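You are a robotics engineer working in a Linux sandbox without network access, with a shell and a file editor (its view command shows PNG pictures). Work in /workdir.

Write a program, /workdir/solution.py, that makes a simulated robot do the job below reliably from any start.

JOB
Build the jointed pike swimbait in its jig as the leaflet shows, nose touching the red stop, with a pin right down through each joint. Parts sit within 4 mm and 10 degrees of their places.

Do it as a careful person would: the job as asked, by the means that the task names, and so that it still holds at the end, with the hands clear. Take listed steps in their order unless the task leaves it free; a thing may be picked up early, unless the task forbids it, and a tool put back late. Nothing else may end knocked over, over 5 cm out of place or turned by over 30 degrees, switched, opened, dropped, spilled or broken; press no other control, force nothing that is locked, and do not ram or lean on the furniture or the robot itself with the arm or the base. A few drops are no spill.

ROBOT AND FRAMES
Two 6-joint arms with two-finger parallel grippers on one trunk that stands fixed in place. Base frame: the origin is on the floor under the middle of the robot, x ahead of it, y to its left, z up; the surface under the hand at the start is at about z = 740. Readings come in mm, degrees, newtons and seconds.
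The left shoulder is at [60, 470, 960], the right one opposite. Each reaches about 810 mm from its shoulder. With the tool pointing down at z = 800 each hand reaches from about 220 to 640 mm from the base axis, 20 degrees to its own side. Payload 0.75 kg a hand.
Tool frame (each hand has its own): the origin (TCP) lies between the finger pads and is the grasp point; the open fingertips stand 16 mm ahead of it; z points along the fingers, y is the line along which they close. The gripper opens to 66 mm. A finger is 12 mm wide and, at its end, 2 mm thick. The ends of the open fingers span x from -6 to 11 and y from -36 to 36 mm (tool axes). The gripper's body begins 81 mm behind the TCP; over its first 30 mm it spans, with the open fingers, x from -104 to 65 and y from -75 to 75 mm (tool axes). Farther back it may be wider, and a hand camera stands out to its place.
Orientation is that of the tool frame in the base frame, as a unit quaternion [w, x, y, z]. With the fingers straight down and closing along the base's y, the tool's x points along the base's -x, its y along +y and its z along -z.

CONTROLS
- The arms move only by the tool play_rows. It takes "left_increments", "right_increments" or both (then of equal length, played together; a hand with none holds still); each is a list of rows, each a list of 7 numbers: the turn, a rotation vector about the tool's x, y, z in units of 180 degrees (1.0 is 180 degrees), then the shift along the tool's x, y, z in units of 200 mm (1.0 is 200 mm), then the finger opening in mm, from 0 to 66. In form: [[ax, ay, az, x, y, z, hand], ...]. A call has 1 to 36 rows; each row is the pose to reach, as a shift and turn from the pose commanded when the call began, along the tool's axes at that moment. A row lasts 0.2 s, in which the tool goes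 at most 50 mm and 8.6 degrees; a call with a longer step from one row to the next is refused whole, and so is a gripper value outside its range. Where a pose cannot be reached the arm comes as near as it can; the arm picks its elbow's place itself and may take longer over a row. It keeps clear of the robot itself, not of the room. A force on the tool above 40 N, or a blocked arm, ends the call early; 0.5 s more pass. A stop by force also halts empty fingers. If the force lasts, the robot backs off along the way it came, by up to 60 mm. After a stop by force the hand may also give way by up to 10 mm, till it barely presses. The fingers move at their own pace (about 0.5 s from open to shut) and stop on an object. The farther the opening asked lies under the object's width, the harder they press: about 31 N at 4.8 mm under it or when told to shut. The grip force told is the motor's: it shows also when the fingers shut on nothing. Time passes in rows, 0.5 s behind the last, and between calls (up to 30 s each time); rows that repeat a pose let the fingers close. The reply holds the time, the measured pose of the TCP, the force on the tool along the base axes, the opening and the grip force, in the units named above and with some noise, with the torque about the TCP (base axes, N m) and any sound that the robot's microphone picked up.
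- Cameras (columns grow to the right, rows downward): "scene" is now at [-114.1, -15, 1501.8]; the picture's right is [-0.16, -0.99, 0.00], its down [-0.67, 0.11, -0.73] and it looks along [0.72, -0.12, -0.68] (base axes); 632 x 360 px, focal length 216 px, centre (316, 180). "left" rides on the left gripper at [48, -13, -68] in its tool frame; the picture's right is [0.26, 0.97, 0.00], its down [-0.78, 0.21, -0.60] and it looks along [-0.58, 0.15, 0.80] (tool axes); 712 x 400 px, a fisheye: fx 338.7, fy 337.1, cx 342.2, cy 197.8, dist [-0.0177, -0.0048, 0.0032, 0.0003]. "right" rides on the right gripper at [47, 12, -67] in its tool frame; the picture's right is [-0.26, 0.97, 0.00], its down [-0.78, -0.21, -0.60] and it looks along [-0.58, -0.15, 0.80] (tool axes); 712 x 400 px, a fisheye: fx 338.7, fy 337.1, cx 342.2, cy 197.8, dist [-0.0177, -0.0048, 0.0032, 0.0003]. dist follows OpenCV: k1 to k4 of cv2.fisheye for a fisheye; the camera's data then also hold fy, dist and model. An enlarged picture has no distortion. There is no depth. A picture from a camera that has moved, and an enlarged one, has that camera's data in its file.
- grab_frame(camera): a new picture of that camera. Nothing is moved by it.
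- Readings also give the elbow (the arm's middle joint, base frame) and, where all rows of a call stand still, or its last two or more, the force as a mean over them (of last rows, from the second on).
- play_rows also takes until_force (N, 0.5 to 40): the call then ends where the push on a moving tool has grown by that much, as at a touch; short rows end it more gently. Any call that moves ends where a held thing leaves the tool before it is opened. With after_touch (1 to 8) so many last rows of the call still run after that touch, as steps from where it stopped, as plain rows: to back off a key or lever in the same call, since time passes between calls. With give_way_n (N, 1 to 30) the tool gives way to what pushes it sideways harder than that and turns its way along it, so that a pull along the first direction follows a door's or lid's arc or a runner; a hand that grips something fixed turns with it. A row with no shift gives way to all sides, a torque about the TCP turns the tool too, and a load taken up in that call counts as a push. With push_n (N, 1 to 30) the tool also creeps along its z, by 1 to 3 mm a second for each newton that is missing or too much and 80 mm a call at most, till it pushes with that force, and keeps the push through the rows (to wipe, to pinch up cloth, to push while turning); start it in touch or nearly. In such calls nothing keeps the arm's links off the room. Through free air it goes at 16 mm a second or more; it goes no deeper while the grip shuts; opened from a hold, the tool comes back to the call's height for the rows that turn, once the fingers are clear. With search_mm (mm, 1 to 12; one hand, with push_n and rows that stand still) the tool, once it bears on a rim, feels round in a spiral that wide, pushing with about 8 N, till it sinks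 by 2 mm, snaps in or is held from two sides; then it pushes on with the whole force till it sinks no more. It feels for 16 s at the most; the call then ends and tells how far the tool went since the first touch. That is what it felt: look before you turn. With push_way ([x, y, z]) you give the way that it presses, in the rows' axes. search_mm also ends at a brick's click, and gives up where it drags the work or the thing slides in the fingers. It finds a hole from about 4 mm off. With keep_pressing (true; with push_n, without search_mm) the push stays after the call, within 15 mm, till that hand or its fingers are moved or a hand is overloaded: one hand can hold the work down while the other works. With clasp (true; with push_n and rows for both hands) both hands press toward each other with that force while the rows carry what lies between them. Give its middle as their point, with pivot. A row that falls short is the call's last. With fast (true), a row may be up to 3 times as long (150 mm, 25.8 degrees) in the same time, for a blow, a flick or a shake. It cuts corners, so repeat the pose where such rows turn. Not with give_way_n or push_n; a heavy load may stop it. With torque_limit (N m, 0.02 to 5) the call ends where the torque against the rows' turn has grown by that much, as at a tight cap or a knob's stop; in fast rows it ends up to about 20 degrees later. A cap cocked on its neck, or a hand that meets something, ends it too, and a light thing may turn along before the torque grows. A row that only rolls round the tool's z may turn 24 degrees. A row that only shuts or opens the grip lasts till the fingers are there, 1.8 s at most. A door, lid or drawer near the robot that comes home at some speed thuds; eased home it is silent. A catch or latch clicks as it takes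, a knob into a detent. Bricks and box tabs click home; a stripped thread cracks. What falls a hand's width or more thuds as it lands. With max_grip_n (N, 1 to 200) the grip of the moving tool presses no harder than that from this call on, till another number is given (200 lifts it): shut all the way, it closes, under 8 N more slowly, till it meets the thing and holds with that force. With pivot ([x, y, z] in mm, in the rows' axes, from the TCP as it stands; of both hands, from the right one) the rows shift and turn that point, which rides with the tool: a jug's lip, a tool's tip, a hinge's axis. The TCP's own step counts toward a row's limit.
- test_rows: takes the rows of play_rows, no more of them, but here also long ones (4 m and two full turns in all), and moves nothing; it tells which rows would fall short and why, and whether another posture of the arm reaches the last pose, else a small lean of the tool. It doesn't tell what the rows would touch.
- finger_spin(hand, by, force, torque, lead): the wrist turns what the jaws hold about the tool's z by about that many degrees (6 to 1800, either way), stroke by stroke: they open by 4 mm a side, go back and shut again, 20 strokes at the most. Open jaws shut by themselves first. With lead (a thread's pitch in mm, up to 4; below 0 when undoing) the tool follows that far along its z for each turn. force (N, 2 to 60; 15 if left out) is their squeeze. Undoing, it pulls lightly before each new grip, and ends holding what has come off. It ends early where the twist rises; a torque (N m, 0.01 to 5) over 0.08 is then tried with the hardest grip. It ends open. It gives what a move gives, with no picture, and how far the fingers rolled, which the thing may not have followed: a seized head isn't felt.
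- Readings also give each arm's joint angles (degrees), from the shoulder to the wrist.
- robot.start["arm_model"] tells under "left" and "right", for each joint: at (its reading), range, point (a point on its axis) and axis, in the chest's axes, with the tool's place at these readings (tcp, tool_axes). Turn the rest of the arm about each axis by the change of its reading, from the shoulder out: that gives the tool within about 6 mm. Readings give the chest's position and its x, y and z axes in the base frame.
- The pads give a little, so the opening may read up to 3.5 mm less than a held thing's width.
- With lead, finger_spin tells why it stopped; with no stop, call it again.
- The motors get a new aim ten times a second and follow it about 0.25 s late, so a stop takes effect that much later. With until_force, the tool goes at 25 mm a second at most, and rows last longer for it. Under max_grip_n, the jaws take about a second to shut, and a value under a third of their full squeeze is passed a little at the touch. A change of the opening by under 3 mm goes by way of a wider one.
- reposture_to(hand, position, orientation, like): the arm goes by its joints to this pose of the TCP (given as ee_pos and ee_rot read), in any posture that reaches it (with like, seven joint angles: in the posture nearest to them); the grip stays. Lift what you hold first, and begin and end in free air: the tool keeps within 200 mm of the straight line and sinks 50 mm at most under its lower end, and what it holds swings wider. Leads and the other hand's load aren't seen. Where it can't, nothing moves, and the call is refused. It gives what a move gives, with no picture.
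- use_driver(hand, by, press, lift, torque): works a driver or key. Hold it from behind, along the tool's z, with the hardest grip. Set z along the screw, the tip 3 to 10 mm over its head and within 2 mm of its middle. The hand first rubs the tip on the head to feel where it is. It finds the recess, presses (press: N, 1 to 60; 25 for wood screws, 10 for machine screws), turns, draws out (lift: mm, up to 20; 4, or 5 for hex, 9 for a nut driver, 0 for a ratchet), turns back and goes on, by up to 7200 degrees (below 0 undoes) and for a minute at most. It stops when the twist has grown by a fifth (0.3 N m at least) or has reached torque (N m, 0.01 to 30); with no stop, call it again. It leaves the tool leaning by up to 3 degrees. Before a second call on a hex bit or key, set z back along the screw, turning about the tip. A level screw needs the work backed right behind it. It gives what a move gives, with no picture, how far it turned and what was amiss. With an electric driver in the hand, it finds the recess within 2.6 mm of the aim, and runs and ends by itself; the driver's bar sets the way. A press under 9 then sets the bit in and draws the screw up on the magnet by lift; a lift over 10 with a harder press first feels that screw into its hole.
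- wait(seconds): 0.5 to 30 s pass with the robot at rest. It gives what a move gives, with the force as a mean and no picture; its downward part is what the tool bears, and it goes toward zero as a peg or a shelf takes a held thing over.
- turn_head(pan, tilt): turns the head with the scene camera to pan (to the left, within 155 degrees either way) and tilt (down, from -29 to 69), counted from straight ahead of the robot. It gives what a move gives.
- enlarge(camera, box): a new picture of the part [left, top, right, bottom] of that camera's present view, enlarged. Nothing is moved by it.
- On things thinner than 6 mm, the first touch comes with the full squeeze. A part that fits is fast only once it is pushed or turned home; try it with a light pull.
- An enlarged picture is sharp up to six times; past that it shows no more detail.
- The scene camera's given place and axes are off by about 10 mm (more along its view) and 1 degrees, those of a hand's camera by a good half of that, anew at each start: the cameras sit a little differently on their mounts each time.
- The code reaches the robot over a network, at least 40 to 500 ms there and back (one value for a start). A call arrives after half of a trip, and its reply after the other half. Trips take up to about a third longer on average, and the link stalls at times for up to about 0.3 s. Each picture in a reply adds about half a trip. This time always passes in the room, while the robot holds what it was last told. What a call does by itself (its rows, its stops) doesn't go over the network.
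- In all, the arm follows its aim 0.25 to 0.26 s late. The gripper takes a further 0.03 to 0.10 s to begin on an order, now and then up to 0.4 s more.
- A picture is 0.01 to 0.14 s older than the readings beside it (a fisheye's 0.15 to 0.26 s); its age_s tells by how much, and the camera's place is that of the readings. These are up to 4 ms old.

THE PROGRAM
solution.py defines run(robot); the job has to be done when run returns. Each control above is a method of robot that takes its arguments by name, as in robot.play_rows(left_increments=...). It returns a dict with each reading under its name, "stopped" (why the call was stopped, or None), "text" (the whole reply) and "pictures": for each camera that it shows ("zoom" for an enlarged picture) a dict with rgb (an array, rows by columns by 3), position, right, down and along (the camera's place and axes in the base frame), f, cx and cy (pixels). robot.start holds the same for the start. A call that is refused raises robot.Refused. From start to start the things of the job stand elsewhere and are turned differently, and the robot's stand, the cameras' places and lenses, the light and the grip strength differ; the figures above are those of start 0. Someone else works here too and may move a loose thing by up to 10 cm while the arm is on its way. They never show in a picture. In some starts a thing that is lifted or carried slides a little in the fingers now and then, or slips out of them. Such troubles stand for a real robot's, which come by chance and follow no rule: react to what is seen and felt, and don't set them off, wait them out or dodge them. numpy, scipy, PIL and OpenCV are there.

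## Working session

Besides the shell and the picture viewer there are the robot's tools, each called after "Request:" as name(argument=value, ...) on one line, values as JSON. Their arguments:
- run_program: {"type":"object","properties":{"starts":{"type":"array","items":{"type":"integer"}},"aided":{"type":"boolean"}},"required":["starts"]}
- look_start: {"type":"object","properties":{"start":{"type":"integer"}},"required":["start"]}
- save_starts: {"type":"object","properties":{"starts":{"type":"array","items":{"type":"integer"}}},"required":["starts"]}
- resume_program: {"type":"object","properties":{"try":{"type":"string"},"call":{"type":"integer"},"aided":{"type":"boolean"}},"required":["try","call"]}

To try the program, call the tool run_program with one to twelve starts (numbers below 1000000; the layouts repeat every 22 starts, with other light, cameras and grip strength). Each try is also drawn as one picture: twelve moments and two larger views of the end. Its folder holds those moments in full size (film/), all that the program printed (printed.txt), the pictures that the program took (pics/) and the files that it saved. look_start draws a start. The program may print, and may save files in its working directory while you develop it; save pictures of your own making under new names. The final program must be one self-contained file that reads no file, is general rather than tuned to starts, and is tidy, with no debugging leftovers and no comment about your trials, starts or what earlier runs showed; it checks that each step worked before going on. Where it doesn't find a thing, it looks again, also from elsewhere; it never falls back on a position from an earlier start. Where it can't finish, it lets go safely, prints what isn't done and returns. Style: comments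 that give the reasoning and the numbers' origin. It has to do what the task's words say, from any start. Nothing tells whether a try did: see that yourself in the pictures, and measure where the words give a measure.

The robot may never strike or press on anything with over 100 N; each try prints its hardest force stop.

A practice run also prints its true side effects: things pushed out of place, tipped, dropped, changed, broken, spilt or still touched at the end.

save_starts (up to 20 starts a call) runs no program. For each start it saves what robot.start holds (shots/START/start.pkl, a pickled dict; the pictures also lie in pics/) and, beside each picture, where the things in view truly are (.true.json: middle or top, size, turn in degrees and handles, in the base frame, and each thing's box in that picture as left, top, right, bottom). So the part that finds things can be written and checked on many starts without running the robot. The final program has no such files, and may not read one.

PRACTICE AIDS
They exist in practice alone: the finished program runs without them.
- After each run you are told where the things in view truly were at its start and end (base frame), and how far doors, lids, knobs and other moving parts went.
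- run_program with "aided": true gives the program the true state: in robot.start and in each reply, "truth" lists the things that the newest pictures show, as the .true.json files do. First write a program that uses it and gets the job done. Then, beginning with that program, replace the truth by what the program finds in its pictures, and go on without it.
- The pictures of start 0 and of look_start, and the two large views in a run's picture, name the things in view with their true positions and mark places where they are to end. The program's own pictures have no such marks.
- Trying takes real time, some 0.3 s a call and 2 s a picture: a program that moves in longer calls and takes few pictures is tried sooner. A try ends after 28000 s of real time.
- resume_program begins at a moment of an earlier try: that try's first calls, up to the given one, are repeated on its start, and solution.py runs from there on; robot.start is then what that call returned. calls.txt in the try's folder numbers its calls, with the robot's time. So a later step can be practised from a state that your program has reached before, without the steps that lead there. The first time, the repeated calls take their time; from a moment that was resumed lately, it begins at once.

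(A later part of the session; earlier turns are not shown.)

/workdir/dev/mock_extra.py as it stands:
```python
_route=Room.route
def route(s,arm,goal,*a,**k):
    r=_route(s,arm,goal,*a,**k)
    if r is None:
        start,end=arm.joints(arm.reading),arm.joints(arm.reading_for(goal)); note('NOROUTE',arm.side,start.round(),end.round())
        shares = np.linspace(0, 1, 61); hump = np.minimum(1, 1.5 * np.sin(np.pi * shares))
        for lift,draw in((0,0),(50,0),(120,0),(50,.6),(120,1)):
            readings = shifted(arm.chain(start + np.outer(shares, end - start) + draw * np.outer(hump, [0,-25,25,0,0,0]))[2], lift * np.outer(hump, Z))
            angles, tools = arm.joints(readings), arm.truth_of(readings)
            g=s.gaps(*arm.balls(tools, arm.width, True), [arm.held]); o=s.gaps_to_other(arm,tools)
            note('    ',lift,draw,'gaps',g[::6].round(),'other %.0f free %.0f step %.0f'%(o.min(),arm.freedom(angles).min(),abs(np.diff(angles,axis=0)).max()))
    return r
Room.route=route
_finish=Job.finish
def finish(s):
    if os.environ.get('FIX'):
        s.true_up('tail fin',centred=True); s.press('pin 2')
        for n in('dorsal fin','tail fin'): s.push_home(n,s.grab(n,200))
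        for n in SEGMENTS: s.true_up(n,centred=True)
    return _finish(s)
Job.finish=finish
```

```bash
cd /workdir; cat src/f_find.py; cat src/c_parts.py
```

```text
# ---------------------------------------------------------------------------------------------
# Finding the bench and the loose parts.
# ---------------------------------------------------------------------------------------------

# How a part can lie: on either flank, and a segment also upright, on its rear end or, rarely, on its back.
FLANKS, STANDING, ON_BACK = turn(X, np.array([-90, 90])), turn(Y, np.array([0, 90])), turn(X, 180)
TIPS = np.radians([[a, b, 0] for a in range(-24, 25, 4) for b in range(-24, 25, 4) if np.hypot(a, b) < 25])


def colour_mask(view, kind):
    """The pixels that have the colour of the mat or of a kind of part. In the view's two colour channels
    the mat reads about (0.15, -0.33), the table (-0.25, 0.4), a segment (0.24, 0.5), a pin's brass head
    (-0.3, 0.8), a fin (-0.8, 0.95) and the stop (-1.3, 0.7)."""
    _, greenness, yellowness = cv2.GaussianBlur(view.level(0), (0, 0), 1.0).transpose(2, 0, 1)
    if kind == 'mat':
        return (greenness > -0.05) & (yellowness < -0.15)
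    if kind in SEGMENTS:
        return (greenness > 0.03) & (yellowness > 0.18)
    if kind == 'pin':
        return (greenness > -0.45) & (yellowness > 0.58)
    return (greenness < -0.5) & (yellowness > -0.8 * greenness)


def tint(view, thing, kind, others):
    """The share of a fin, or of the top of a pin's head, that shows in its colour."""
    points = carry(thing.pose, ring(circle(0, 0, 2.2, 12), 2, 0) if kind == 'pin' else thing.shape.few)
    points = points[view.unhidden(points, [other for other in others if other is not thing])]
    columns, rows = np.int32(view.pixels(points).round()).T
    return colour_mask(view, kind)[rows, columns].sum() / (len(points) + 1)


def patches(mask, least):
    """The pixels of each connected patch that has at least so many, the largest first."""
    count, labels, stats, _ = cv2.connectedComponentsWithStats(np.uint8(mask))
    order = sorted(range(1, count), key=lambda label: -stats[label, cv2.CC_STAT_AREA])
    return [np.argwhere(labels == label)[:, ::-1] for label in order if stats[label, cv2.CC_STAT_AREA] >= least]


def find_bench(view):
    """The bench in a scene picture, or None. The view is moved a little to stand right against it."""
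    mats = patches(colour_mask(view, 'mat'), 0.01 * view.size.prod())
    if not mats:
        return None
    flat = view.on_level(cv2.convexHull(np.int32(mats[0]))[:, 0], BOARD_Z)
    corners = cv2.boxPoints(cv2.minAreaRect(np.float32(flat[:, :2])))
    side = max(corners[1] - corners[0], corners[2] - corners[1], key=norm)
    given, tries = view.pose, []
    for way in (side, -side):
        axes = turn(Z, np.degrees(np.arctan2(way[1], way[0])))
        middle = axes @ [(BOARD[0] + BOARD[1]) / 2, (BOARD[2] + BOARD[3]) / 2, 0]
        origin = np.r_[corners.mean(0), CHANNEL_Z] - middle
        bench = Thing(BENCH, pose(origin, axes), slack([30, 30, 0.1], [0.01, 0.01, 3]))
        view.pose = given
        fit([view], [bench], {**beliefs(bench), view: (given, slack(15, 1.2))}, 20)
        tries.append((view.match(bench, within=1.2)[0], bench, view.pose))
    score, bench, view.pose = max(tries, key=lambda found: found[0])
    return bench if score > 0.55 else None


class Ground:
    """The height of the table and of some things that stand on it, on a grid of 1.5 mm."""
    CORNER, CELL, COUNTS, TOP = np.array([150, -750]), 1.5, np.array([500, 1000]), TABLE_Z + 200

    def __init__(self, things):
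        self.things, self.heights = things, np.full(self.COUNTS, TABLE_Z)
        for thing in things:
            corners = self.cells(carry(thing.pose, thing.shape.corners))
            cells = tuple(grid(*(np.arange(index.min(), index.max() + 1) for index in corners)))
            spots = self.CORNER + self.CELL * (np.transpose(cells) + 0.5)
            above, below = (carry(inverse(thing.pose), np.insert(spots, 2, z, 1)) for z in (self.TOP, 0))
            for solid in thing.shape.solids:
                enter, leave = span(solid, above, below)
                self.heights[cells] = np.maximum(self.heights[cells], self.TOP * (1 - enter) * (enter < leave))

    def cells(self, points):
        cells = np.clip((points[..., :2] - self.CORNER) / self.CELL, 0, self.COUNTS - 1).astype(int)
        return cells[..., 0], cells[..., 1]

    def under(self, points):
        return self.heights[self.cells(points)]

    def resting(self, shape, axes, spots):
        """How high the middle of a shape comes to lie over each spot, for each of its ways of being turned."""
        offsets = (shape.few - shape.centre) @ np.swapaxes(axes, -1, -2)
        return (self.under(spots[:, None, None] + offsets) - offsets[..., 2]).max(-1)

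    def lay(self, view, shape, axes, pixel):
        """The things that show at a pixel and rest on the ground, each tipped so that it lies lowest."""
        levels = TABLE_Z + np.arange(0, 92, 4)
        heights = self.resting(shape, spin(TIPS) @ axes, view.on_level(pixel, levels[:, None]))
        # A part doesn't tip off its flat side for a small gain.
        best = (heights + 0.1 * shape.radius * norm(TIPS)).argmin(1)
        heights, tips = heights[np.arange(len(levels)), best], TIPS[best]
        misses = np.r_[np.inf, abs(heights - levels), np.inf]
        for index in np.flatnonzero(misses[1:-1] <= np.minimum(np.minimum(misses[:-2], misses[2:]), misses.min() + 3)):
            # Whether it tips over an edge all the way is a matter of a mm.
            for share in (1, 0.4) if norm(tips[index]) > 0.15 else (1,):
                tipped = spin(share * tips[index]) @ axes
                frame = pose(view.on_level(pixel, heights[index]) - tipped @ shape.centre, tipped)
                is_flat = np.ptp(self.under(carry(frame, shape.centre + 1.2 * (shape.few - shape.centre)))) < 2
                height, tilt = (0.7, 4) if is_flat else (3, 9)
                yield Thing(shape, frame, slack([10, 10, height], [tilt, tilt, 15]))


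def recognise(views, ground, spot, colour, kind):
    """Tries a kind of part in every way that it can lie at a spot of the first view, and fits the best
    ones to all views. colour marks the first view's pixels of its colour. Gives a score and the thing."""
    view, shape, is_big = views[0], SHAPES[kind], kind in SEGMENTS
    around = np.zeros(colour.shape, np.uint8)
    cv2.circle(around, np.int32(view.pixels(spot)), int(shape.radius / view.pixel_mm(spot)), 1, -1)
    wanted = colour & (around > 0)
    coloured = np.array([0, 0, -PIN_HEAD / 2]) if kind == 'pin' else shape.centre

    def filling(thing):
        """The share of the colour near by that the thing covers; less if little of it is coloured."""
        cover = view.cover(thing)
        tinted = (cover & colour).sum() / (cover.sum() + 1) * (2 if kind == 'pin' else 1)  # only its head is brass
        return (cover & wanted).sum() / (wanted.sum() + 1) * min(1, 0.4 + tinted)

    tries, fits, believed = [], [], beliefs(*views[1:])
    rests, yaw_step = ([*FLANKS, *STANDING, ON_BACK], 15) if is_big else (FLANKS, 7.5)
    for rest, yaw in itertools.product(rests, np.arange(0, 360, yaw_step)):
        axes = turn(Z, yaw) @ rest
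        for thing in ground.lay(view, shape, axes, view.pixels(spot + axes @ (shape.centre - coloured))):
            motion, score = slide(view, [thing], 16 if is_big else 8)
            thing.pose = motion @ thing.pose
            tries.append((score * filling(thing), axes, view.pixels(thing.centre)))
    for _, axes, pixel in sorted(tries, key=lambda found: -found[0])[:8]:
        for thing in ground.lay(view, shape, axes, pixel):
            for other, (frame, doubt) in believed.items():
                other.pose, other.doubt = frame, doubt
            # A second view tells how far away the thing is, so there the ground counts for less.
            thing.doubt = thing.doubt + slack(3, 5) * bool(believed)
            fit(views, [thing], {**beliefs(thing), **believed}, 8 if believed else 5, ground.things)
            score = np.mean([each.match(thing, ground.things)[0] for each in views]) * np.sqrt(filling(thing))
            fits.append((score * (0.9 if thing.pose[2, 2] < -0.7 else 1), thing))
    for other, (frame, doubt) in believed.items():
        other.pose, other.doubt = frame, doubt
    return max(fits, key=lambda found: found[0])


# ---------------------------------------------------------------------------------------------
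# The kit, measured in close pictures. Each part's x runs from nose to tail and its z upward.
# ---------------------------------------------------------------------------------------------

EYE_X = 5.3  # the hole in a tongue, from the tongue's tip
HOLE_X = {'head': 67.0, 'chest': 55.5, 'belly': 50.5}  # the pin's hole over a fork
SEAT_Z = 40.5  # the floor of the recess round that hole, on which the pin's head comes to rest
PIN_HEAD, PIN_LENGTH = 6.0, 42.0
DORSAL_SLOT_X, BEAD_SLOT_X = 28.3, 47.1


def oval(half_width, top, bottom, floor=0.0):
    """A segment's cross-section: a superellipse of power 2.7 with a flat underside."""
    u, v = circle(0, 0, 1, 48).T
    u, v = np.sign(u) * abs(u) ** (2 / 2.7), np.sign(v) * abs(v) ** (2 / 2.7)
    return np.c_[half_width * u, np.maximum((top + bottom + (top - bottom) * v) / 2, floor)]


def segment_shape(name, sections):
    shape, end = Shape(), sections[-1][0]
    shape.loft([ring(oval(*section), 0, x) for x, *section in sections])
    if name != 'head':
        shape.box(0, 15, -5.2, 5.2, 13, 26.9)
        shape.cut(circle(EYE_X, 0, 2.65), 2, 12, 28)
    if name == 'tail':
        shape.cut(rectangle(DORSAL_SLOT_X - 7.7, DORSAL_SLOT_X + 7.7, -2.36, 2.36), 2, 26, 50)
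        shape.cut(rectangle(BEAD_SLOT_X - 3.8, BEAD_SLOT_X + 3.8, -3.85, 3.85), 2, 11.3, 50)
        shape.cut(rectangle(BEAD_SLOT_X, end + 1, -1.78, 1.78), 2, 11.3, 50)
    else:
        shape.cut(rectangle(HOLE_X[name] - 5.8, end + 1, 12, 28), 1, -20, 20)
        shape.cut(circle(HOLE_X[name], 0, 4.15), 2, SEAT_Z, 50)
        shape.cut(circle(HOLE_X[name], 0, 2.05), 2, 3, SEAT_Z)
    return shape.done()


def rod(stations):
    return [ring(circle(0, 0, radius), 2, z) for z, radius in stations]


def pin_shape():
    """Its origin is on top of the head."""
    shape = Shape(0.7)
    shape.loft(rod([(-PIN_HEAD, 3.4), (0.5 - PIN_HEAD, 3.6), (-0.5, 3.6), (0, 3.4)]))
    shape.loft(rod([(6 - PIN_LENGTH, 1.75), (-PIN_HEAD, 1.75)]), rims=())
    barbed_point = rod([(-PIN_LENGTH, 0.4), (3.2 - PIN_LENGTH, 1.9), (6 - PIN_LENGTH, 1.75)])
    shape.loft(barbed_point, rims=(0,))
    return shape.done()


def tail_fin_shape():
    """Its origin is in the middle of the bead."""
    shape = Shape()
    shape.loft(rod([(-10.3, 1.75), (-9.85, 2.8), (-8.8, 3.25), (8.8, 3.25), (9.85, 2.8), (10.3, 1.75)]), rims=(1, 4))
    shape.box(2, 10, -1.2, 1.2, -9, 9)
    shape.prism([[10, -8.4], [25.3, -10.5], [41.3, 0], [25.3, 10.5], [10, 8.4]], 1, -1.84, 1.84)
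    lobe = np.array([[25.3, 0], [41.3, 0], [56.3, 17.6], [56.3, 19.8], [53.9, 22.1], [25.3, 10.5]])
    for side in (-1, 1):
        shape.prism(lobe * [1, side], 1, -1.84, 1.84)
    return shape.done()


def dorsal_fin_shape():
    """Its origin is where the tab meets the blade."""
    shape = Shape()
    shape.box(-7.3, 7.3, -1.6, 1.6, -15, 0)
    shape.prism([[-10.6, 0], [3.1, 16.6], [9.8, 20.4], [12.1, 19.4], [14.3, 11.4], [12.8, 0]], 1, -1.75, 1.75)
    return shape.done()


SHAPES = {
    'head': segment_shape('head', [(0, 4.15, 17.0, 9.95), (7.9, 8.05, 21.7, 4.6), (19.9, 10.35, 26.45, 0.4),
                                   (33.8, 12.4, 32.4, -2.5), (53.6, 13.65, 39.95, -2.2), (73.5, 14.05, 43.2, -2.1)]),
    'chest': segment_shape('chest', [(14.9, 14.0, 43.05, -2.2), (38, 13.9, 44.8, -2.6), (62, 14.0, 45.15, -2.2)]),
    'belly': segment_shape('belly', [(14.9, 14.0, 44.85, -2.4), (35, 13.5, 44.3, -2.4), (57, 12.6, 42.7, -2.4)]),
    'tail': segment_shape('tail', [(15, 12.5, 42.6, -2.3), (36, 10.8, 37.6, -2.3), (56, 8.0, 32.5, 4.5, 7.3)]),
    'pin': pin_shape(),
    'tail fin': tail_fin_shape(),
    'dorsal fin': dorsal_fin_shape(),
}
SEGMENTS = ('head', 'chest', 'belly', 'tail')

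# The bench is the board with all that is fixed to it. Its origin is on the floor of the jig's
# channel at the face of the red stop, its x runs along the channel and its y away from the robot.
TABLE_Z, BOARD_Z, CHANNEL_Z = 740.0, 751.4, 768.7
BOARD = (-213.0, 467.0, -75.4, 165.2)
HOLDERS = {'pin 1': (317.3, 75.2, 23.5), 'pin 2': (352.3, 75.2, 23.5), 'pin 3': (387.3, 75.2, 23.5),
           'tail fin': (77, 114.5, 4.5), 'dorsal fin': (197.5, 115, 7)}
# The wooden blocks that hold the pins, the tail fin and the dorsal fin: from and to x and y, and the top.
BLOCKS = ((299.2, 405.4, 63.1, 87.4, -1.1), (64.2, 85.1, 103.5, 127.5, 4.6), (180.9, 213.1, 103.5, 127.5, 0.7))


def bench_shape():
    shape, foot = Shape(2.5), BOARD_Z - CHANNEL_Z
    shape.box(-13.8, 272, -35, 35, foot, 0)
    shape.box(-11.4, 0, -23.9, 23.9, 0, 21.6)
    for side in (-1, 1):
        rail = np.array([[14.9, 0], [24.3, 0], [24.3, 9], [16.8, 9], [14.9, 5.5]])
        shape.prism(rail * [side, 1], 0, 0, 237)
    for *outline, top in BLOCKS:
        shape.box(*outline, foot, top)
    shape.spacing = 8
    shape.box(*BOARD, foot - 1.5, foot)  # of the board, only the blue mat's edge shows well
    return shape.done()


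def plain_boxes(*boxes):
    shape = Shape(1000)
    for bounds in boxes:
        shape.box(*bounds)
    return shape.done()


def woodwork_shape():
    """The bare wood of the blocks and of the board's sides, with a margin of 2.5 mm."""
    (x0, x1, y0, y1), table, foot = BOARD, TABLE_Z - CHANNEL_Z, BOARD_Z - CHANNEL_Z
    sides = [(x0, x1, y, y, table, foot - 3) for y in (y0, y1)] + [(x, x, y0, y1, table, foot - 3) for x in (x0, x1)]
    blocks = [(*outline, foot, top) for *outline, top in BLOCKS]
    return plain_boxes(*np.array(sides + blocks) + [-2.5, 2.5] * 3)


def finger_shape(side):
    """A finger in the tool's frame with the gripper shut; only the edges of its last 40 mm are used."""
    def section(z, x0, x1, inner, outer):
        return ring(rectangle(x0, x1, side * inner, side * outer), 2, z)

    shape, tip, root = Shape(), section(16, -2.4, 7.7, 0, 1), section(-25, -17.2, 15.5, 4.1, 20)
    shape.add_solid([tip, root])
    shape.add_solid([root, section(-32, -19.7, 22.5, 4.1, 23), section(-41, -22, 26.5, 4.1, 25),
                     section(-53, -23, 21.5, 5.1, 26)])
    shape.add_edge(tip)
    for a, b in zip(tip, root):
        shape.add_edge([a, b])
    shape.done()
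    for x in (-7.2, 5.9):  # the rim of the opening in its inner face
        shape.add_edge([[1.2, side * 1.85, -2.4], [x, side * 4.1, -25]])
    return shape


BENCH, WOODWORK = bench_shape(), woodwork_shape()
FINGERS = {side: finger_shape(side) for side in (-1, 1)}
```

```bash
cd /workdir; tail -n 40 runs/037_start144/log.txt | cut -c1-190; echo; cat dev/mock.py | head -120
```

```text
 693 1492.1    align pic 232 reach 14 score 0.50 moved [ 0.  -2.5  0.2  0.2 -0.1  0.2]
 694 1492.1    align pic 233 reach 7 score 0.55 moved [-0.4 -0.6  0.9 -0.1 -0.1  0.1]
 695 1492.1    align pic 234 reach 8 score 0.61 moved [ 1.1 -0.3 -0.1  0.   0.1 -0.1]
 695 1492.1 grip dorsal fin pics [233, 234] 0.53 moved (tool axes) [-0.1 -0.4 -1.   3.  -0.3 -1.2]
 695 1492.1 SIGHT dorsal fin False [233, 234] tip [ 4.3 16.8 22. ] axis [ 1.  -5.7] host [156.8  -3.4   0.7] r[-1.3 -0.5  1. ] ['0.48', '0.66', '0.34', '0.31']
 697 1500.8    align pic 235 reach 11 score 0.52 moved [-0.2  1.8  0.3 -0.1  0.2 -0.1]
 698 1500.8    align pic 236 reach 7 score 0.59 moved [-0.5 -0.6  0.2 -0.  -0.1  0.1]
 699 1500.8    align pic 237 reach 7 score 0.59 moved [-0.3  0.1  0.   0.   0.1  0.1]
 699 1500.8 grip dorsal fin pics [236, 237] 0.56 moved (tool axes) [-3.8 -0.2  1.5  5.  -1.1 -0.8]
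 699 1500.8 SIGHT dorsal fin False [236, 237] tip [-0.9 21.  21.7] axis [  2.  -11.4] host [157.3  -5.6   0.9] r[-1.  -0.4  3.8] ['0.43', '0.72', '0.31', '0.35']
 702 1513.9    align pic 238 reach 13 score 0.59 moved [-0.2  0.  -1.3  0.2 -0.1  0.1]
 703 1513.9    align pic 239 reach 7 score 0.64 moved [ 0.1  0.5  0.4 -0.1  0.1 -0. ]
 704 1513.9    align pic 240 reach 7 score 0.57 moved [ 0.2 -0.1 -0.2 -0.  -0.1 -0.1]
 704 1513.9 grip dorsal fin pics [239, 240] 0.51 moved (tool axes) [ 3.9  0.5 -2.6  0.9  2.4  2.8]
 704 1513.9 SIGHT dorsal fin False [239, 240] tip [ 5.6 20.6 22.4] axis [ -0.5 -11. ] host [157.3  -7.5   0.9] r[-1.9 -0.5  5.8] ['0.36', '0.68', '0.40', '0.41']
 704 1513.9 TROUBLE the dorsal fin and its hole can't be made out
 705 1522.0    glide r miss [-3.6 -7.7 -5. ] F[-0.5 -0.3 -1.7] w1.9 g33  held [186.8   6.6 123.1] r[10.5 -0.7 -2.6]
 705 1522.0 === CHECKPOINT dorsal fin real 2408 cpu 409
 705 1522.0 TRUTH head [38.  7. 18.] y-1 t59; chest seg [94.  6. 19.] y0 t59; belly seg [141.   7.  19.] y3 t59; tail segm [187.   7.  17.] y2 t61; tail fin [200.   8. 102.] y17 t53; dorsal 
 705 1522.0 TROUBLE no hand can bring the dorsal fin to its place
 705 1522.0 === CHECKPOINT dorsal fin real 2409 cpu 411
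 705 1522.0 TRUTH head [38.  7. 18.] y-1 t59; chest seg [94.  6. 19.] y0 t59; belly seg [141.   7.  19.] y3 t59; tail segm [187.   7.  17.] y2 t61; tail fin [200.   8. 102.] y17 t53; dorsal 
 705 1522.0 TROUBLE no hand can bring the dorsal fin to its place
 705 1522.0 === CHECKPOINT dorsal fin real 2410 cpu 412
 705 1522.0 TRUTH head [38.  7. 18.] y-1 t59; chest seg [94.  6. 19.] y0 t59; belly seg [141.   7.  19.] y3 t59; tail segm [187.   7.  17.] y2 t61; tail fin [200.   8. 102.] y17 t53; dorsal 
 705 1522.0 TROUBLE no hand can bring the dorsal fin to its place
 706 1528.3 TROUBLE the right arm was stopped (out of reach)
 706 1528.3 === CHECKPOINT dorsal fin real 2418 cpu 413
 706 1528.3 TRUTH head [38.  7. 18.] y-1 t59; chest seg [94.  6. 19.] y0 t59; belly seg [141.   7.  19.] y3 t59; tail segm [187.   7.  17.] y2 t61; dorsal fi [179. -17.  13.] y76 t84; hinge 
 706 1528.3 TROUBLE no hand can bring the dorsal fin to its place
 707 1530.9 TROUBLE the left arm was stopped (out of reach)
 707 1530.9 === CHECKPOINT dorsal fin real 2424 cpu 414
 707 1530.9 TRUTH head [38.  7. 18.] y-1 t59; chest seg [94.  6. 19.] y0 t59; belly seg [141.   7.  19.] y3 t59; tail segm [187.   7.  17.] y2 t61; dorsal fi [179. -17.  13.] y76 t84; hinge 
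 707 1530.9 TROUBLE no hand can bring the dorsal fin to its place
 708 1533.5 TROUBLE the left arm was stopped (out of reach)
 709 1534.6 TROUBLE the left arm was stopped (out of reach)
 710 1535.9 TROUBLE the left arm was stopped (out of reach)
 711 1540.0 === CHECKPOINT end
 711 1540.0 TRUTH head [38.  7. 18.] y-1 t59; chest seg [94.  6. 19.] y0 t59; belly seg [141.   7.  19.] y3 t59; tail segm [187.   7.  17.] y2 t61; dorsal fi [179. -17.  13.] y76 t84; hinge 
 711 1540.0 real 2438 s, 241 pictures

"""python3 dev/mock.py starts... : runs solution.py (dbg build) on a kinematic mock with vision stubbed"""
import sys,os,pickle,json,time
src=open('/workdir/solution.py').read()
exec(compile(src,'solution.py','exec'))
def truth(s):
    th={}
    for c in ['scene','left','right']:
        for t in json.load(open(f'/workdir/shots/{s}/pics/000_{c}.true.json'))['things']: th[t['name']]=t
    return th
class Mock:
    Refused=RuntimeError
    def __init__(m,s):
        m.start=pickle.load(open(f'/workdir/shots/{s}/start.pkl','rb')); m.r={k:v for k,v in m.start.items() if k!='pictures'}; m.cmd={}; m.t=0; m.w=20; m.rng=np.random.default_rng(s)
        for side in('left','right'):
            w,x,y,z=m.r[side+'_ee_rot']; m.cmd[side]=pose(m.r[side+'_ee_pos'],Rotation.from_quat([x,y,z,w]).as_matrix())
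    def reply(m,**k): return dict(m.r,time=m.t,stopped=None,text='',**k)
    def play_rows(m,**k):
        for side in('left','right'):
            rows=k.get(side+'_increments')
            if rows:
                rows=np.array(rows); assert len(rows)<=36 and np.isfinite(rows).all()
                P=m.cmd[side]@pose(rows[:,3:6]*200,spin(rows[:,:3]*np.pi)); Q=np.concatenate([m.cmd[side][None],P])
                assert norm(np.diff(place_of(Q),axis=0)).max()<50 and angle_between(Q[1:],Q[:-1]).max()<8.6
                arm=DBG.job.arms[side=='right']; q=arm.joints(P[-1]); m.cmd[side]=P[-1]
                R=arm.chain(q-arm.SAG*q[1]-arm.taken)[2]; R=shifted(R,m.rng.normal(0,.3,3))
                x,y,z,w=Rotation.from_matrix(axes_of(R)).as_quat(); m.r[side+'_ee_pos']=list(place_of(R)); m.r[side+'_ee_rot']=[w,x,y,z]
                if rows[-1,6]>0: m.r[side+'_width']=rows[-1,6]
                elif m.r[side+'_width']>m.w+8: m.r[side+'_width']=m.w-.7
                m.t+=.2*len(rows)+.7
        return m.reply()
    def turn_head(m,**k): return m.reply()
    def wait(m,**k): return m.reply()
    def grab_frame(m,camera,box=None):
        p=dict(m.start['pictures'][camera]); p['rgb']=p['rgb'][:8,:8]; return m.reply(pictures={camera:p})
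    enlarge=grab_frame
def find_room(self):
    sh={4:50,14:50,8:-50}.get(S,0); b=Thing(BENCH,pose([485,175.5+sh,CHANNEL_Z],turn(Z,-90))); self.room=Room(b,self.arms)
    for k,t in truth(S).items():
        if k.startswith('pike'):
            n=k.split()[1]; ax=turn(Z,t['yaw'])@(turn(X,90) if t['tilt']>60 else np.eye(3))
            self.room.parts[n]=Thing(SHAPES[n],pose(np.array(t['centre'])-ax@SHAPES[n].centre,ax))
    for n,h in HOLDERS.items(): self.room.parts[n]=Thing(SHAPES[kind_of(n)],b.pose@pose(h))
Hands.find_room=find_room; Hands.survey=lambda s,*a,**k:None
def fit(*a,**k): pass
def slide(*a,**k): return np.eye(4),1.0
def match(*a,**k): return .9
def tint(*a,**k): return .9
View.match=lambda *a,**k:(.9,200)
Arm.find_mount=lambda *a:True
Arm.is_placed=lambda *a:True
Arm.learn=lambda s,v:None
wrap(Hands,'take',lambda s,n,arm,g,*a,**k:setattr(s.link.robot,'w',g.width))
if os.path.exists('/workdir/dev/mock_extra.py'): exec(open('/workdir/dev/mock_extra.py').read())
for S in map(int,sys.argv[1:]):
    os.makedirs(f'/tmp/mock/{S}',exist_ok=True); os.chdir(f'/tmp/mock/{S}'); DBG.calls=0; DBG.pics=[]; DBG.moves=[]; t0=time.time()
    R=Mock(S); run(R); print('start',S,'built',len(DBG.job.built),'calls',DBG.calls,'sim %.0f'%R.t,'cpu %.0f'%(time.time()-t0),flush=True)
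```

```bash
cd /workdir; cat src/g_plan.py; grep -n "def match" -A22 src/d_vision.py
```

```text
# ---------------------------------------------------------------------------------------------
# Planning: what is in the way, which grasps serve, and where a camera gets a clear view.
# ---------------------------------------------------------------------------------------------


class Room:
    """What is believed to be where."""

    def __init__(self, bench, arms):
        self.bench, self.arms, self.parts = bench, arms, {}
        # The leaflet stands at least 25 mm behind the board and leans back; the robot has a base plate.
        self.scenery = [Thing(plain_boxes((-200, 450, 0, 60, 0, 300)), bench.pose @ pose([0, 186, -28], turn(X, -18))),
                        Thing(plain_boxes((-300, 185, -650, 650, 700, 840)), np.eye(4))]
        self.unknown = []  # boxes round what has been sighted but not made out yet

    @property
    def things(self):
        return [self.bench, *self.parts.values()]

    def gaps(self, centres, radii, ignore=()):
        """The least gap between some balls and the room, counted up to 30 mm, for stacks of balls."""
        radii = np.broadcast_to(radii, centres.shape[:-1])
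        gaps = np.minimum(centres[..., 2] - TABLE_Z - radii, 30)
        for thing in self.things + self.scenery + self.unknown:
            if thing not in ignore:
                local = carry(inverse(thing.pose), centres)
                near = np.maximum(thing.shape.low - local, local - thing.shape.high).max(-1) - radii < gaps
                gaps[near] = np.minimum(gaps[near], thing.shape.distance(local[near]) - radii[near])
        return gaps.min(-1)

    def other_than(self, arm):
        return next(other for other in self.arms if other is not arm)

    def gaps_to_other(self, arm, tools):
        """The least gap between the arm, at each of some poses, and the other arm where it is."""
        other = self.other_than(arm)
        (mine, my_radii), (its, its_radii) = arm.balls(tools, OPEN, True), other.balls(other.tool, other.width, True)
        gaps = cdist(mine.reshape(-1, 3), its) - its_radii
        return (gaps.min(1).reshape(mine.shape[:-1]) - my_radii).min(-1)

    def route(self, arm, goal):
        """Rows of joint angles to a pose: straight in the joints, lifted over what is in the way."""
        start, end = arm.joints(arm.reading), arm.joints(arm.reading_for(goal))
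        drawn_in = [0, -25, 25, 0, 0, 0]  # the shoulder back and the elbow bent
        shares = np.linspace(0, 1, 61)
        hump = np.minimum(1, 1.5 * np.sin(np.pi * shares))
        ways = sorted(itertools.product((0, 25, 50, 80, 120), (0, 0.3, 0.6, 1)), key=lambda way: way[0] + 90 * way[1])
        for steepness, (lift, draw) in itertools.product((0, 1), ways):
            # A steep way leaves and arrives straight up and down.
            progress = shares - steepness * np.sin(2 * np.pi * shares) / (2 * np.pi)
            readings = shifted(arm.chain(start + np.outer(progress, end - start) + draw * np.outer(hump, drawn_in))[2],
                               lift * np.outer(hump, Z))
            angles, tools = arm.joints(readings), arm.truth_of(readings)
            gaps = self.gaps(*arm.balls(tools, arm.width, True), [arm.held])
            gaps = np.minimum(gaps, self.gaps_to_other(arm, tools) - 10)
            if arm.held:
                gaps = np.minimum(gaps, self.gaps(carry(tools @ arm.grip, arm.held.shape.surface[::6]), 1, [arm.held]))
            # Under way the arm trails its command, so it needs more room than at either end.
            needed = np.minimum(22, np.minimum(gaps[0] + 60 * shares, gaps[-1] + 60 * shares[::-1]) - 2)
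            limit = min(0, *arm.freedom(angles[[0, -1]])) - 0.1
            if np.all(gaps > needed) and arm.freedom(angles).min() > limit and abs(np.diff(angles, axis=0)).max() < 15:
                lengths, turns = norm(np.diff(place_of(tools), axis=0)), angle_between(tools[1:], tools[:-1])
                rows = np.r_[0, np.cumsum(np.maximum(lengths / 44, turns / 7.6) + 1e-6)]  # 88 % of a row's limits
                # Half a row at the start, and a half and a quarter at the end, ease the arm in and out.
                steps = np.r_[0.5, np.ones(int(rows[-1])), 0.5, 0.25]
                at = np.cumsum(steps) * rows[-1] / steps.sum()
                return np.transpose([np.interp(at, rows, column) for column in angles.T])
        return None

    def strain(self, arm, tools):
        """A cost for being near the ends of the joints' ranges; infinite out of reach."""
        angles = arm.joints(arm.reading_for(tools, 2))
        freedom = arm.freedom(angles)
        stretch = (55 / np.maximum(angles[..., 2], 20)) ** 3  # a stretched arm lands less exactly
        return np.where(freedom > 1.5, 20 / np.maximum(freedom, 1.5) + stretch, np.inf)

    def viewpoints(self, arm, points, across=None, slant=55):
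        """Poses from which the hand's camera sees some points, best first: looking so many degrees
        aslant, and across another view if that is given."""
        heading, tilt, roll, upward, distance = grid(range(0, 360, 15), (0, 20, 40, 55), (0, 60, -60, 120, -120, 180),
                                                     (0, 12, 24), (150, 190, 240))
        axes = turn(Z, heading) @ turn(Y, -tilt) @ DOWN @ turn(Z, roll)
        sights = (axes @ axes_of(arm.mount) @ turn(X, upward))[..., 2]
        eyes = points.mean(0) - sights * distance[:, None]
        tools = pose(eyes - axes @ place_of(arm.mount), axes)
        travel = abs(arm.joints(tools) - arm.joints(arm.reading)).max(-1)
        cost = self.strain(arm, tools) + distance / 40 + travel / 60 + ((angle_of(sights, -Z) - slant) / 20) ** 2
        if across is not None:
            cost += 10 * (unit(sights * [1, 1, 0]) @ unit(across * [1, 1, 0])) ** 2
        other = self.other_than(arm)
        blockers, radii = other.balls(other.tool, other.width, True)
        for index in np.argsort(cost)[:min(400, np.isfinite(cost).sum())]:
            tool, eye = tools[index], eyes[index]
            arm.lens.pose = tool @ arm.mount
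            # The other hand needs room to rise.
            if (not arm.lens.shows(points, 25).all() or self.gaps(*arm.balls(tool, OPEN, True)) < 15
                    or self.gaps_to_other(arm, shifted(tool, np.outer([0, -35], Z))).min() < 30):
                continue
            lines = points[:, None] + np.linspace(0.05, 1, 40)[:, None] * (eye - points[:, None])
            if (cdist(lines.reshape(-1, 3), blockers) <= radii).any():
                continue
            covers = [*arm.fingers(tool), *(thing for thing in self.things if thing.distance(points).min() > 6)]
            if not any(cover.hides(points, eye).any() for cover in covers):
                yield tool


# A way to hold a part: the tool's pose in the part's frame, the width held and the point held. A makeshift,
# with which the part can be moved but not built in, has a fee.
Grasp = collections.namedtuple('Grasp', 'pose width point fee')


def grasps_at(point, depth, closing, width, pitches, fee=0):
    """Grasps of a point at a depth along the fingers, pitched about the closing axis, either way round."""
    along = Y if closing is Z else -Z
    unpitched = np.array([np.cross(closing, along), closing, along]).T
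    axes = [turn(closing, pitch) @ unpitched * [side, side, 1] for side in (1, -1) for pitch in pitches]
    return [Grasp(pose(point - tool @ [PADS[0], 0, depth], tool), width, np.array(point, float), fee) for tool in axes]


def segment_grasps(flank_x, flank_width, back_x, back_height):
    """Across the flanks where they are widest, or across back and underside, near the centre of mass."""
    return (grasps_at([flank_x, 0, 22], 11, Y, flank_width, range(0, 360, 10))
            + grasps_at([back_x, 0, back_height / 2], 12, Z, back_height, range(0, 360, 10)))


GRASPS = {
    'head': segment_grasps(47, 26.3, 55, 40.3),
    'chest': segment_grasps(33, 27.8, 33, 44.4),
    'belly': segment_grasps(30, 27.2, 30, 44.4),
    'tail': segment_grasps(27, 23.0, 24, 40.5),
    'pin': grasps_at([0, 0, -PIN_HEAD / 2], 12.5, Y, 7.2, range(-60, -20, 5)),
    'tail fin': [grasp for point in ([16, 0, 2], [24, 0, 2], [34, 0, 3], [45, 0, 13])
                 for grasp in grasps_at(point, 11, Y, 3.7, range(-65, 70, 5))]
    # The bead is round, so the fingers may turn about it till they come near the neck.
    + [grasp._replace(pose=pose(axes=turn(Z, yaw)) @ grasp.pose) for yaw in (-16, -8, 0, 8, 16)
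       for grasp in grasps_at([-0.5, 0, 7], 12.5, Y, 6.5, range(-50, -20, 5))],
    'dorsal fin': grasps_at([4, 0, 10], 12, Y, 3.5, range(-65, 70, 5)),
}


def tip_grasps(point, height, closing, width, upright, tilts, fee):
    """Grasps of a thin, lying part at a point so high over the ground, which the fingers' corners just clear.
    upright is the pitch at which the fingers stand straight down."""
    depths = 16 + (5.1 * np.sin(np.radians(np.abs(tilts))) - height + 0.5) / np.cos(np.radians(tilts))
    return [grasp for tilt, depth in zip(tilts, depths)
            for grasp in grasps_at(point, depth, closing, width, [upright + tilt], fee)]


def spare_grasps(kind):
    """More grasps for a part that has fallen: a segment anywhere along it, a pin or fin with the very tips."""
    if kind == 'pin':
        # Closing on the shaft, the fingers turn a pin that lies askew between them.
        return tip_grasps([0, 0, -PIN_HEAD / 2], 3.6, Y, 7.2, -90, [25, 30, 35], 0) + [
            grasp._replace(pose=turned_about(grasp.pose, turn(X, yaw), grasp.point))
            for (z, height), yaw in itertools.product(((-14, 2.9), (-22, 2.6), (-30, 2.2)), range(-45, 50, 15))
            for grasp in tip_grasps([0, 0, z], height, Y, 3.5, -90, range(-45, 50, 15), 1 + (yaw / 25) ** 2)]
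    if kind == 'tail fin':
        return [grasp for upright in (0, 180)
                for grasp in tip_grasps([14, 0, 0], 2.8, Z, 18, upright, range(-40, 50, 10), 1)]
    if kind == 'dorsal fin':
        return [grasp for upright in (-90, 90)
                for grasp in tip_grasps([0, 0, -9], 1.7, X, 14.6, upright, range(-40, 50, 10), 1)]
    shape, grasps = SHAPES[kind], []
    for x in np.arange(20 if kind == 'head' else 6, shape.high[0] - 2, 9):
        section = shape.surface[abs(shape.surface[:, 0] - x) < 3]
        point, (_, width, height) = [x, 0, (section.min(0) + section.max(0))[2] / 2], np.ptp(section, axis=0)
        fee = 1 + ((x - GRASPS[kind][0].point[0]) / 20) ** 2  # far from the centre of mass it may swing
        grasps += grasps_at(point, 13, Z, height, range(0, 360, 15), fee)
        if shape.holds(np.array([point]) + [3, width / 3, 0]).all():  # not in the gap of the fork
            grasps += grasps_at(point, 13, Y, width, range(0, 360, 15), fee)
    return grasps


def wide_enough(width):
    return min(OPEN, width + 16)


class Station:
    """A place at which a part is taken or left: the part's poses there, any of which will do at its fee.
    The hand comes from rise mm above. At a pick-up the fingers may also come askew, since the part turns
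    as they close. sights are points of the part that have to be steered there by eye. A part that
    slides along its z axis in a socket locks if it is held far from that axis; lever mm cost 1."""

    def __init__(self, poses, fees=0.0, askew=((0, 0),), rise=52.0, sights=None, lever=np.inf):
        self.poses, self.askew = np.reshape(poses, (-1, 4, 4)), np.array(askew, float)
        self.fees, self.rise, self.sights, self.lever = fees * np.ones(len(self.poses)), rise, sights, lever

    def rate(self, room, arm, part, grasps):
        """For each grasp the cost of its best tool pose here, and that pose."""
        holds, widths = np.array([grasp.pose for grasp in grasps]), np.array([grasp.width for grasp in grasps])
        lean, twist = self.askew.T
        skew = pose(PADS) @ pose(axes=turn(X, lean) @ turn(Z, twist)) @ pose(-PADS)
        tools = (self.poses[None, :, None] @ holds[:, None, None] @ skew).reshape(len(grasps), -1, 4, 4)
        tilt = angle_of(tools[..., :3, 2], -Z)
        cost = (tilt / 35) ** 2 + np.add.outer(self.fees, norm(self.askew) / 4 + (norm(self.askew) / 8) ** 2).ravel()
        cost += np.array([[grasp.fee + (norm(grasp.point[:2]) / self.lever) ** 2] for grasp in grasps])
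        if self.rise:
            cost[(tilt > 66) | (abs(tools[..., 2, 1]) > 0.45)] = np.inf
        for height in (0, self.rise):
            usable = np.isfinite(cost)
            cost[usable] += room.strain(arm, shifted(tools[usable], height * Z)) * (0.5 if self.sights is None else 1.5)
        # Only each grasp's best few poses are worth the test for room.
        cost[cost > np.sort(cost, 1)[:, :12][:, -1:]] = np.inf
        for width in np.unique(widths):
            usable = np.isfinite(cost) & (widths == width)[:, None]
            if usable.any():
                way_in = shifted(tools[usable][:, None], np.outer([0, 0.25, 0.5, 1], self.rise * Z))
                centres, radii = arm.balls(way_in, wide_enough(width))
                if self.sights is None:  # over a hole the shut fingers stop short, anywhere else they need room too
                    centres = np.concatenate([centres, arm.balls(way_in[:, :1], width)[0]], 1)
                # The fingers come down beside the part, but the hand's body has to clear the part too.
                body = carry(inverse(self.poses[0]), centres[..., -len(BODY_BALLS):, :])
                to_part = (part.shape.distance(body) - BODY_BALLS[:, 3]).min(-1)
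                gap = np.minimum(room.gaps(centres, radii, [part]), to_part).min(-1)
                cost[usable] += np.where(gap > -0.8, 8 / np.maximum(1 + gap, 0.2), np.inf)
        if self.sights is not None:
            for index, grasp in enumerate(grasps):
                arm.lens.pose = grasp.pose @ arm.mount
                cost[index] += 12 * (1 - arm.lens.unhidden(self.sights, arm.fingers(grasp.pose, grasp.width)).mean())
        best = cost.argmin(1)
        return cost[np.arange(len(cost)), best], tools[np.arange(len(cost)), best]


def relays(room, part, rests):
    """Free, level spots at which a part can be put down to be taken anew, by the other hand or another way."""
    spots = [[352, y, 0] for y in range(-180, 360, 60)]
    spots += [carry(room.bench.pose, [x, y, 0]) * [1, 1, 0] for x in (-160, -90, 400) for y in (-20, 50)]
    ground, spots = Ground([thing for thing in room.things if thing is not part]), np.array(spots, float)
    x, y = grid(*[np.arange(-60, 61, 5)] * 2)
    around = np.c_[x, y, 0 * x]
    heights = ground.under(spots[:, None] + around)
    is_level = np.ptp(heights[:, norm(around) < 42], axis=1) < 1
    spots = spots[is_level & (heights[:, norm(around) < 62].max(1) < BOARD_Z + 1)]
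    ways = np.array([turn(Z, yaw) @ rest for rest in rests for yaw in range(0, 360, 30)])
    return [Station(pose(spot + height * Z - axes @ part.shape.centre, axes))
            for spot, row in zip(spots, ground.resting(part.shape, ways, spots)) for axes, height in zip(ways, row)]


def meetings(room, aslant):
    """Poses in the air at which a fin can go from hand to hand; near the jig, so that both hands see it.
    One that was picked up lying flat is held aslant, with a hand to either side of it."""
    ways = [(y, turn(Z, yaw)) for y in (-40, 20, 80) for yaw in (-105, -90, -75, 75, 90, 105)]
    if aslant:
        ways += [(20, turn(Z, yaw) @ turn(X, roll)) for yaw in range(0, 360, 30) for roll in (-60, -35, 35, 60)]
    return [Station(pose([room.bench.centre[0] - 70, y, CHANNEL_Z + 110], axes), rise=0.0) for y, axes in ways]


def clashes(arm, grasps):
    """A cost for each pair of grasps that two hands hold at once; infinite where they would touch."""
    centres, radii = map(np.array, zip(*(arm.balls(grasp.pose, grasp.width + 8) for grasp in grasps)))
    gaps = np.array([((cdist(centres.reshape(-1, 3), mine) - radii[0]).min(1).reshape(radii.shape) - radii).min(1)
                     for mine in centres])
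    return np.where(gaps > 5, 30 / np.maximum(gaps, 5), np.inf)


class Ways:
    """The cheapest ways of a part to its goal, over up to three of some other stations: those on the
    ground, where any hand may take it anew, and those in the air, where the other hand takes it."""

    def __init__(self, room, part, grasps, goal, others):
        self.room, self.part, self.grasps, self.stations = room, part, grasps, [goal, *others]
        rated = [[station.rate(room, arm, part, grasps) for station in self.stations] for arm in room.arms]
        # All of these go by arm, station and grasp.
        costs, self.tools = (np.array([[pair[k] for pair in row] for row in rated]) for k in (0, 1))
        costs[:, 0, [grasp.fee > 0 for grasp in grasps]] = np.inf
        in_air = np.array([station.rise == 0 for station in self.stations])
        self.clashes = clashes(room.arms[0], grasps) if in_air.any() else np.zeros((len(grasps),) * 2)
        self.leaving = np.where(np.arange(len(self.stations))[:, None] == 0, costs, np.inf)
        for _ in range(3):
            self.taking = costs + self.leaving.min(1)[:, None]
            after = np.broadcast_to(20 + self.taking.min((0, 2))[:, None], costs.shape).copy()
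            after[:, in_air] = (self.taking[::-1, in_air, None] + self.clashes).min(-1)
            after[:, 0] = 0
            self.leaving = costs + after

    def pick_up(self, start):
        """From a station: the cost, the hand that takes the part, its grasp and its tool's pose."""
        costs, tools = zip(*(start.rate(self.room, arm, self.part, self.grasps) for arm in self.room.arms))
        costs = costs + self.leaving.min(1)
        hand, grasp = np.unravel_index(costs.argmin(), costs.shape)
        return costs.min(), self.room.arms[hand], self.grasps[grasp], tools[hand][grasp]

    def next_stop(self, arm):
        """For a hand that has the last grasp: the cost, the next station, the tool's pose there, and
        the other hand's grasp in case it takes the part there."""
        hand = self.room.arms.index(arm)
        stop = self.leaving[hand, :, -1].argmin()
        grasp = self.grasps[(self.taking[1 - hand, stop] + self.clashes[-1]).argmin()]
        return self.leaving[hand, stop, -1], self.stations[stop], self.tools[hand, stop, -1], grasp
155:    def match(self, thing, others=(), within=0.35):
156-        """The share of the thing's visible outline that has an edge within so many mm, and its length."""
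157-        points, across = self.outline(thing, others)
158-        if len(points) < 5:
159-            return 0.0, 0.0
160-        index = max(0, int(np.log2(within / self.pixel_mm(points.mean(0)) / 1.5)))
161-        pixel_mm, offsets, sure = self.edges_near(points, across, index, 5)
162-        width = np.maximum(within / pixel_mm, 0.8)[:, None]
163-        return (sure * np.exp(-0.5 * (offsets / width) ** 2)).max(1).mean(), len(points) * thing.shape.spacing
164-
165-
166:def match(views, things, others=()):
167-    """The share of the things' outlines that lies on edges, over all views."""
168-    shares, lengths = np.transpose([view.match(thing, others) for view in views for thing in things])
169-    return shares @ lengths / (lengths.sum() + 5)
170-
171-
172-def beliefs(*items):
173-    return {item: (item.pose, item.doubt) for item in items}
174-
175-
176-def fit(views, things, free, reach, obstacles=()):
177-    """Moves some things and views so that the things' outlines lie on the edges of all views. free
178-    holds for each of them the pose and covariance believed so far; reach is the first error in mm."""
179-    slots = {item: slice(6 * i, 6 * i + 6) for i, item in enumerate(free)}
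180-    stiffness = block_diag(*(np.linalg.inv(doubt) for _, doubt in free.values()))
181-    finest = min(view.pixel_mm(things[0].centre) for view in views)
182-    rounds = max(0, int(np.ceil(np.log2(reach / 4 / finest))))
183-    for halvings in [rounds, *range(rounds, -1, -1), 0]:
184-        parts = []
185-        for view, thing in itertools.product(views, things):
186-            points, across = view.outline(thing, [*things, *obstacles])
187-            if len(points) < 5:
188-                continue
```

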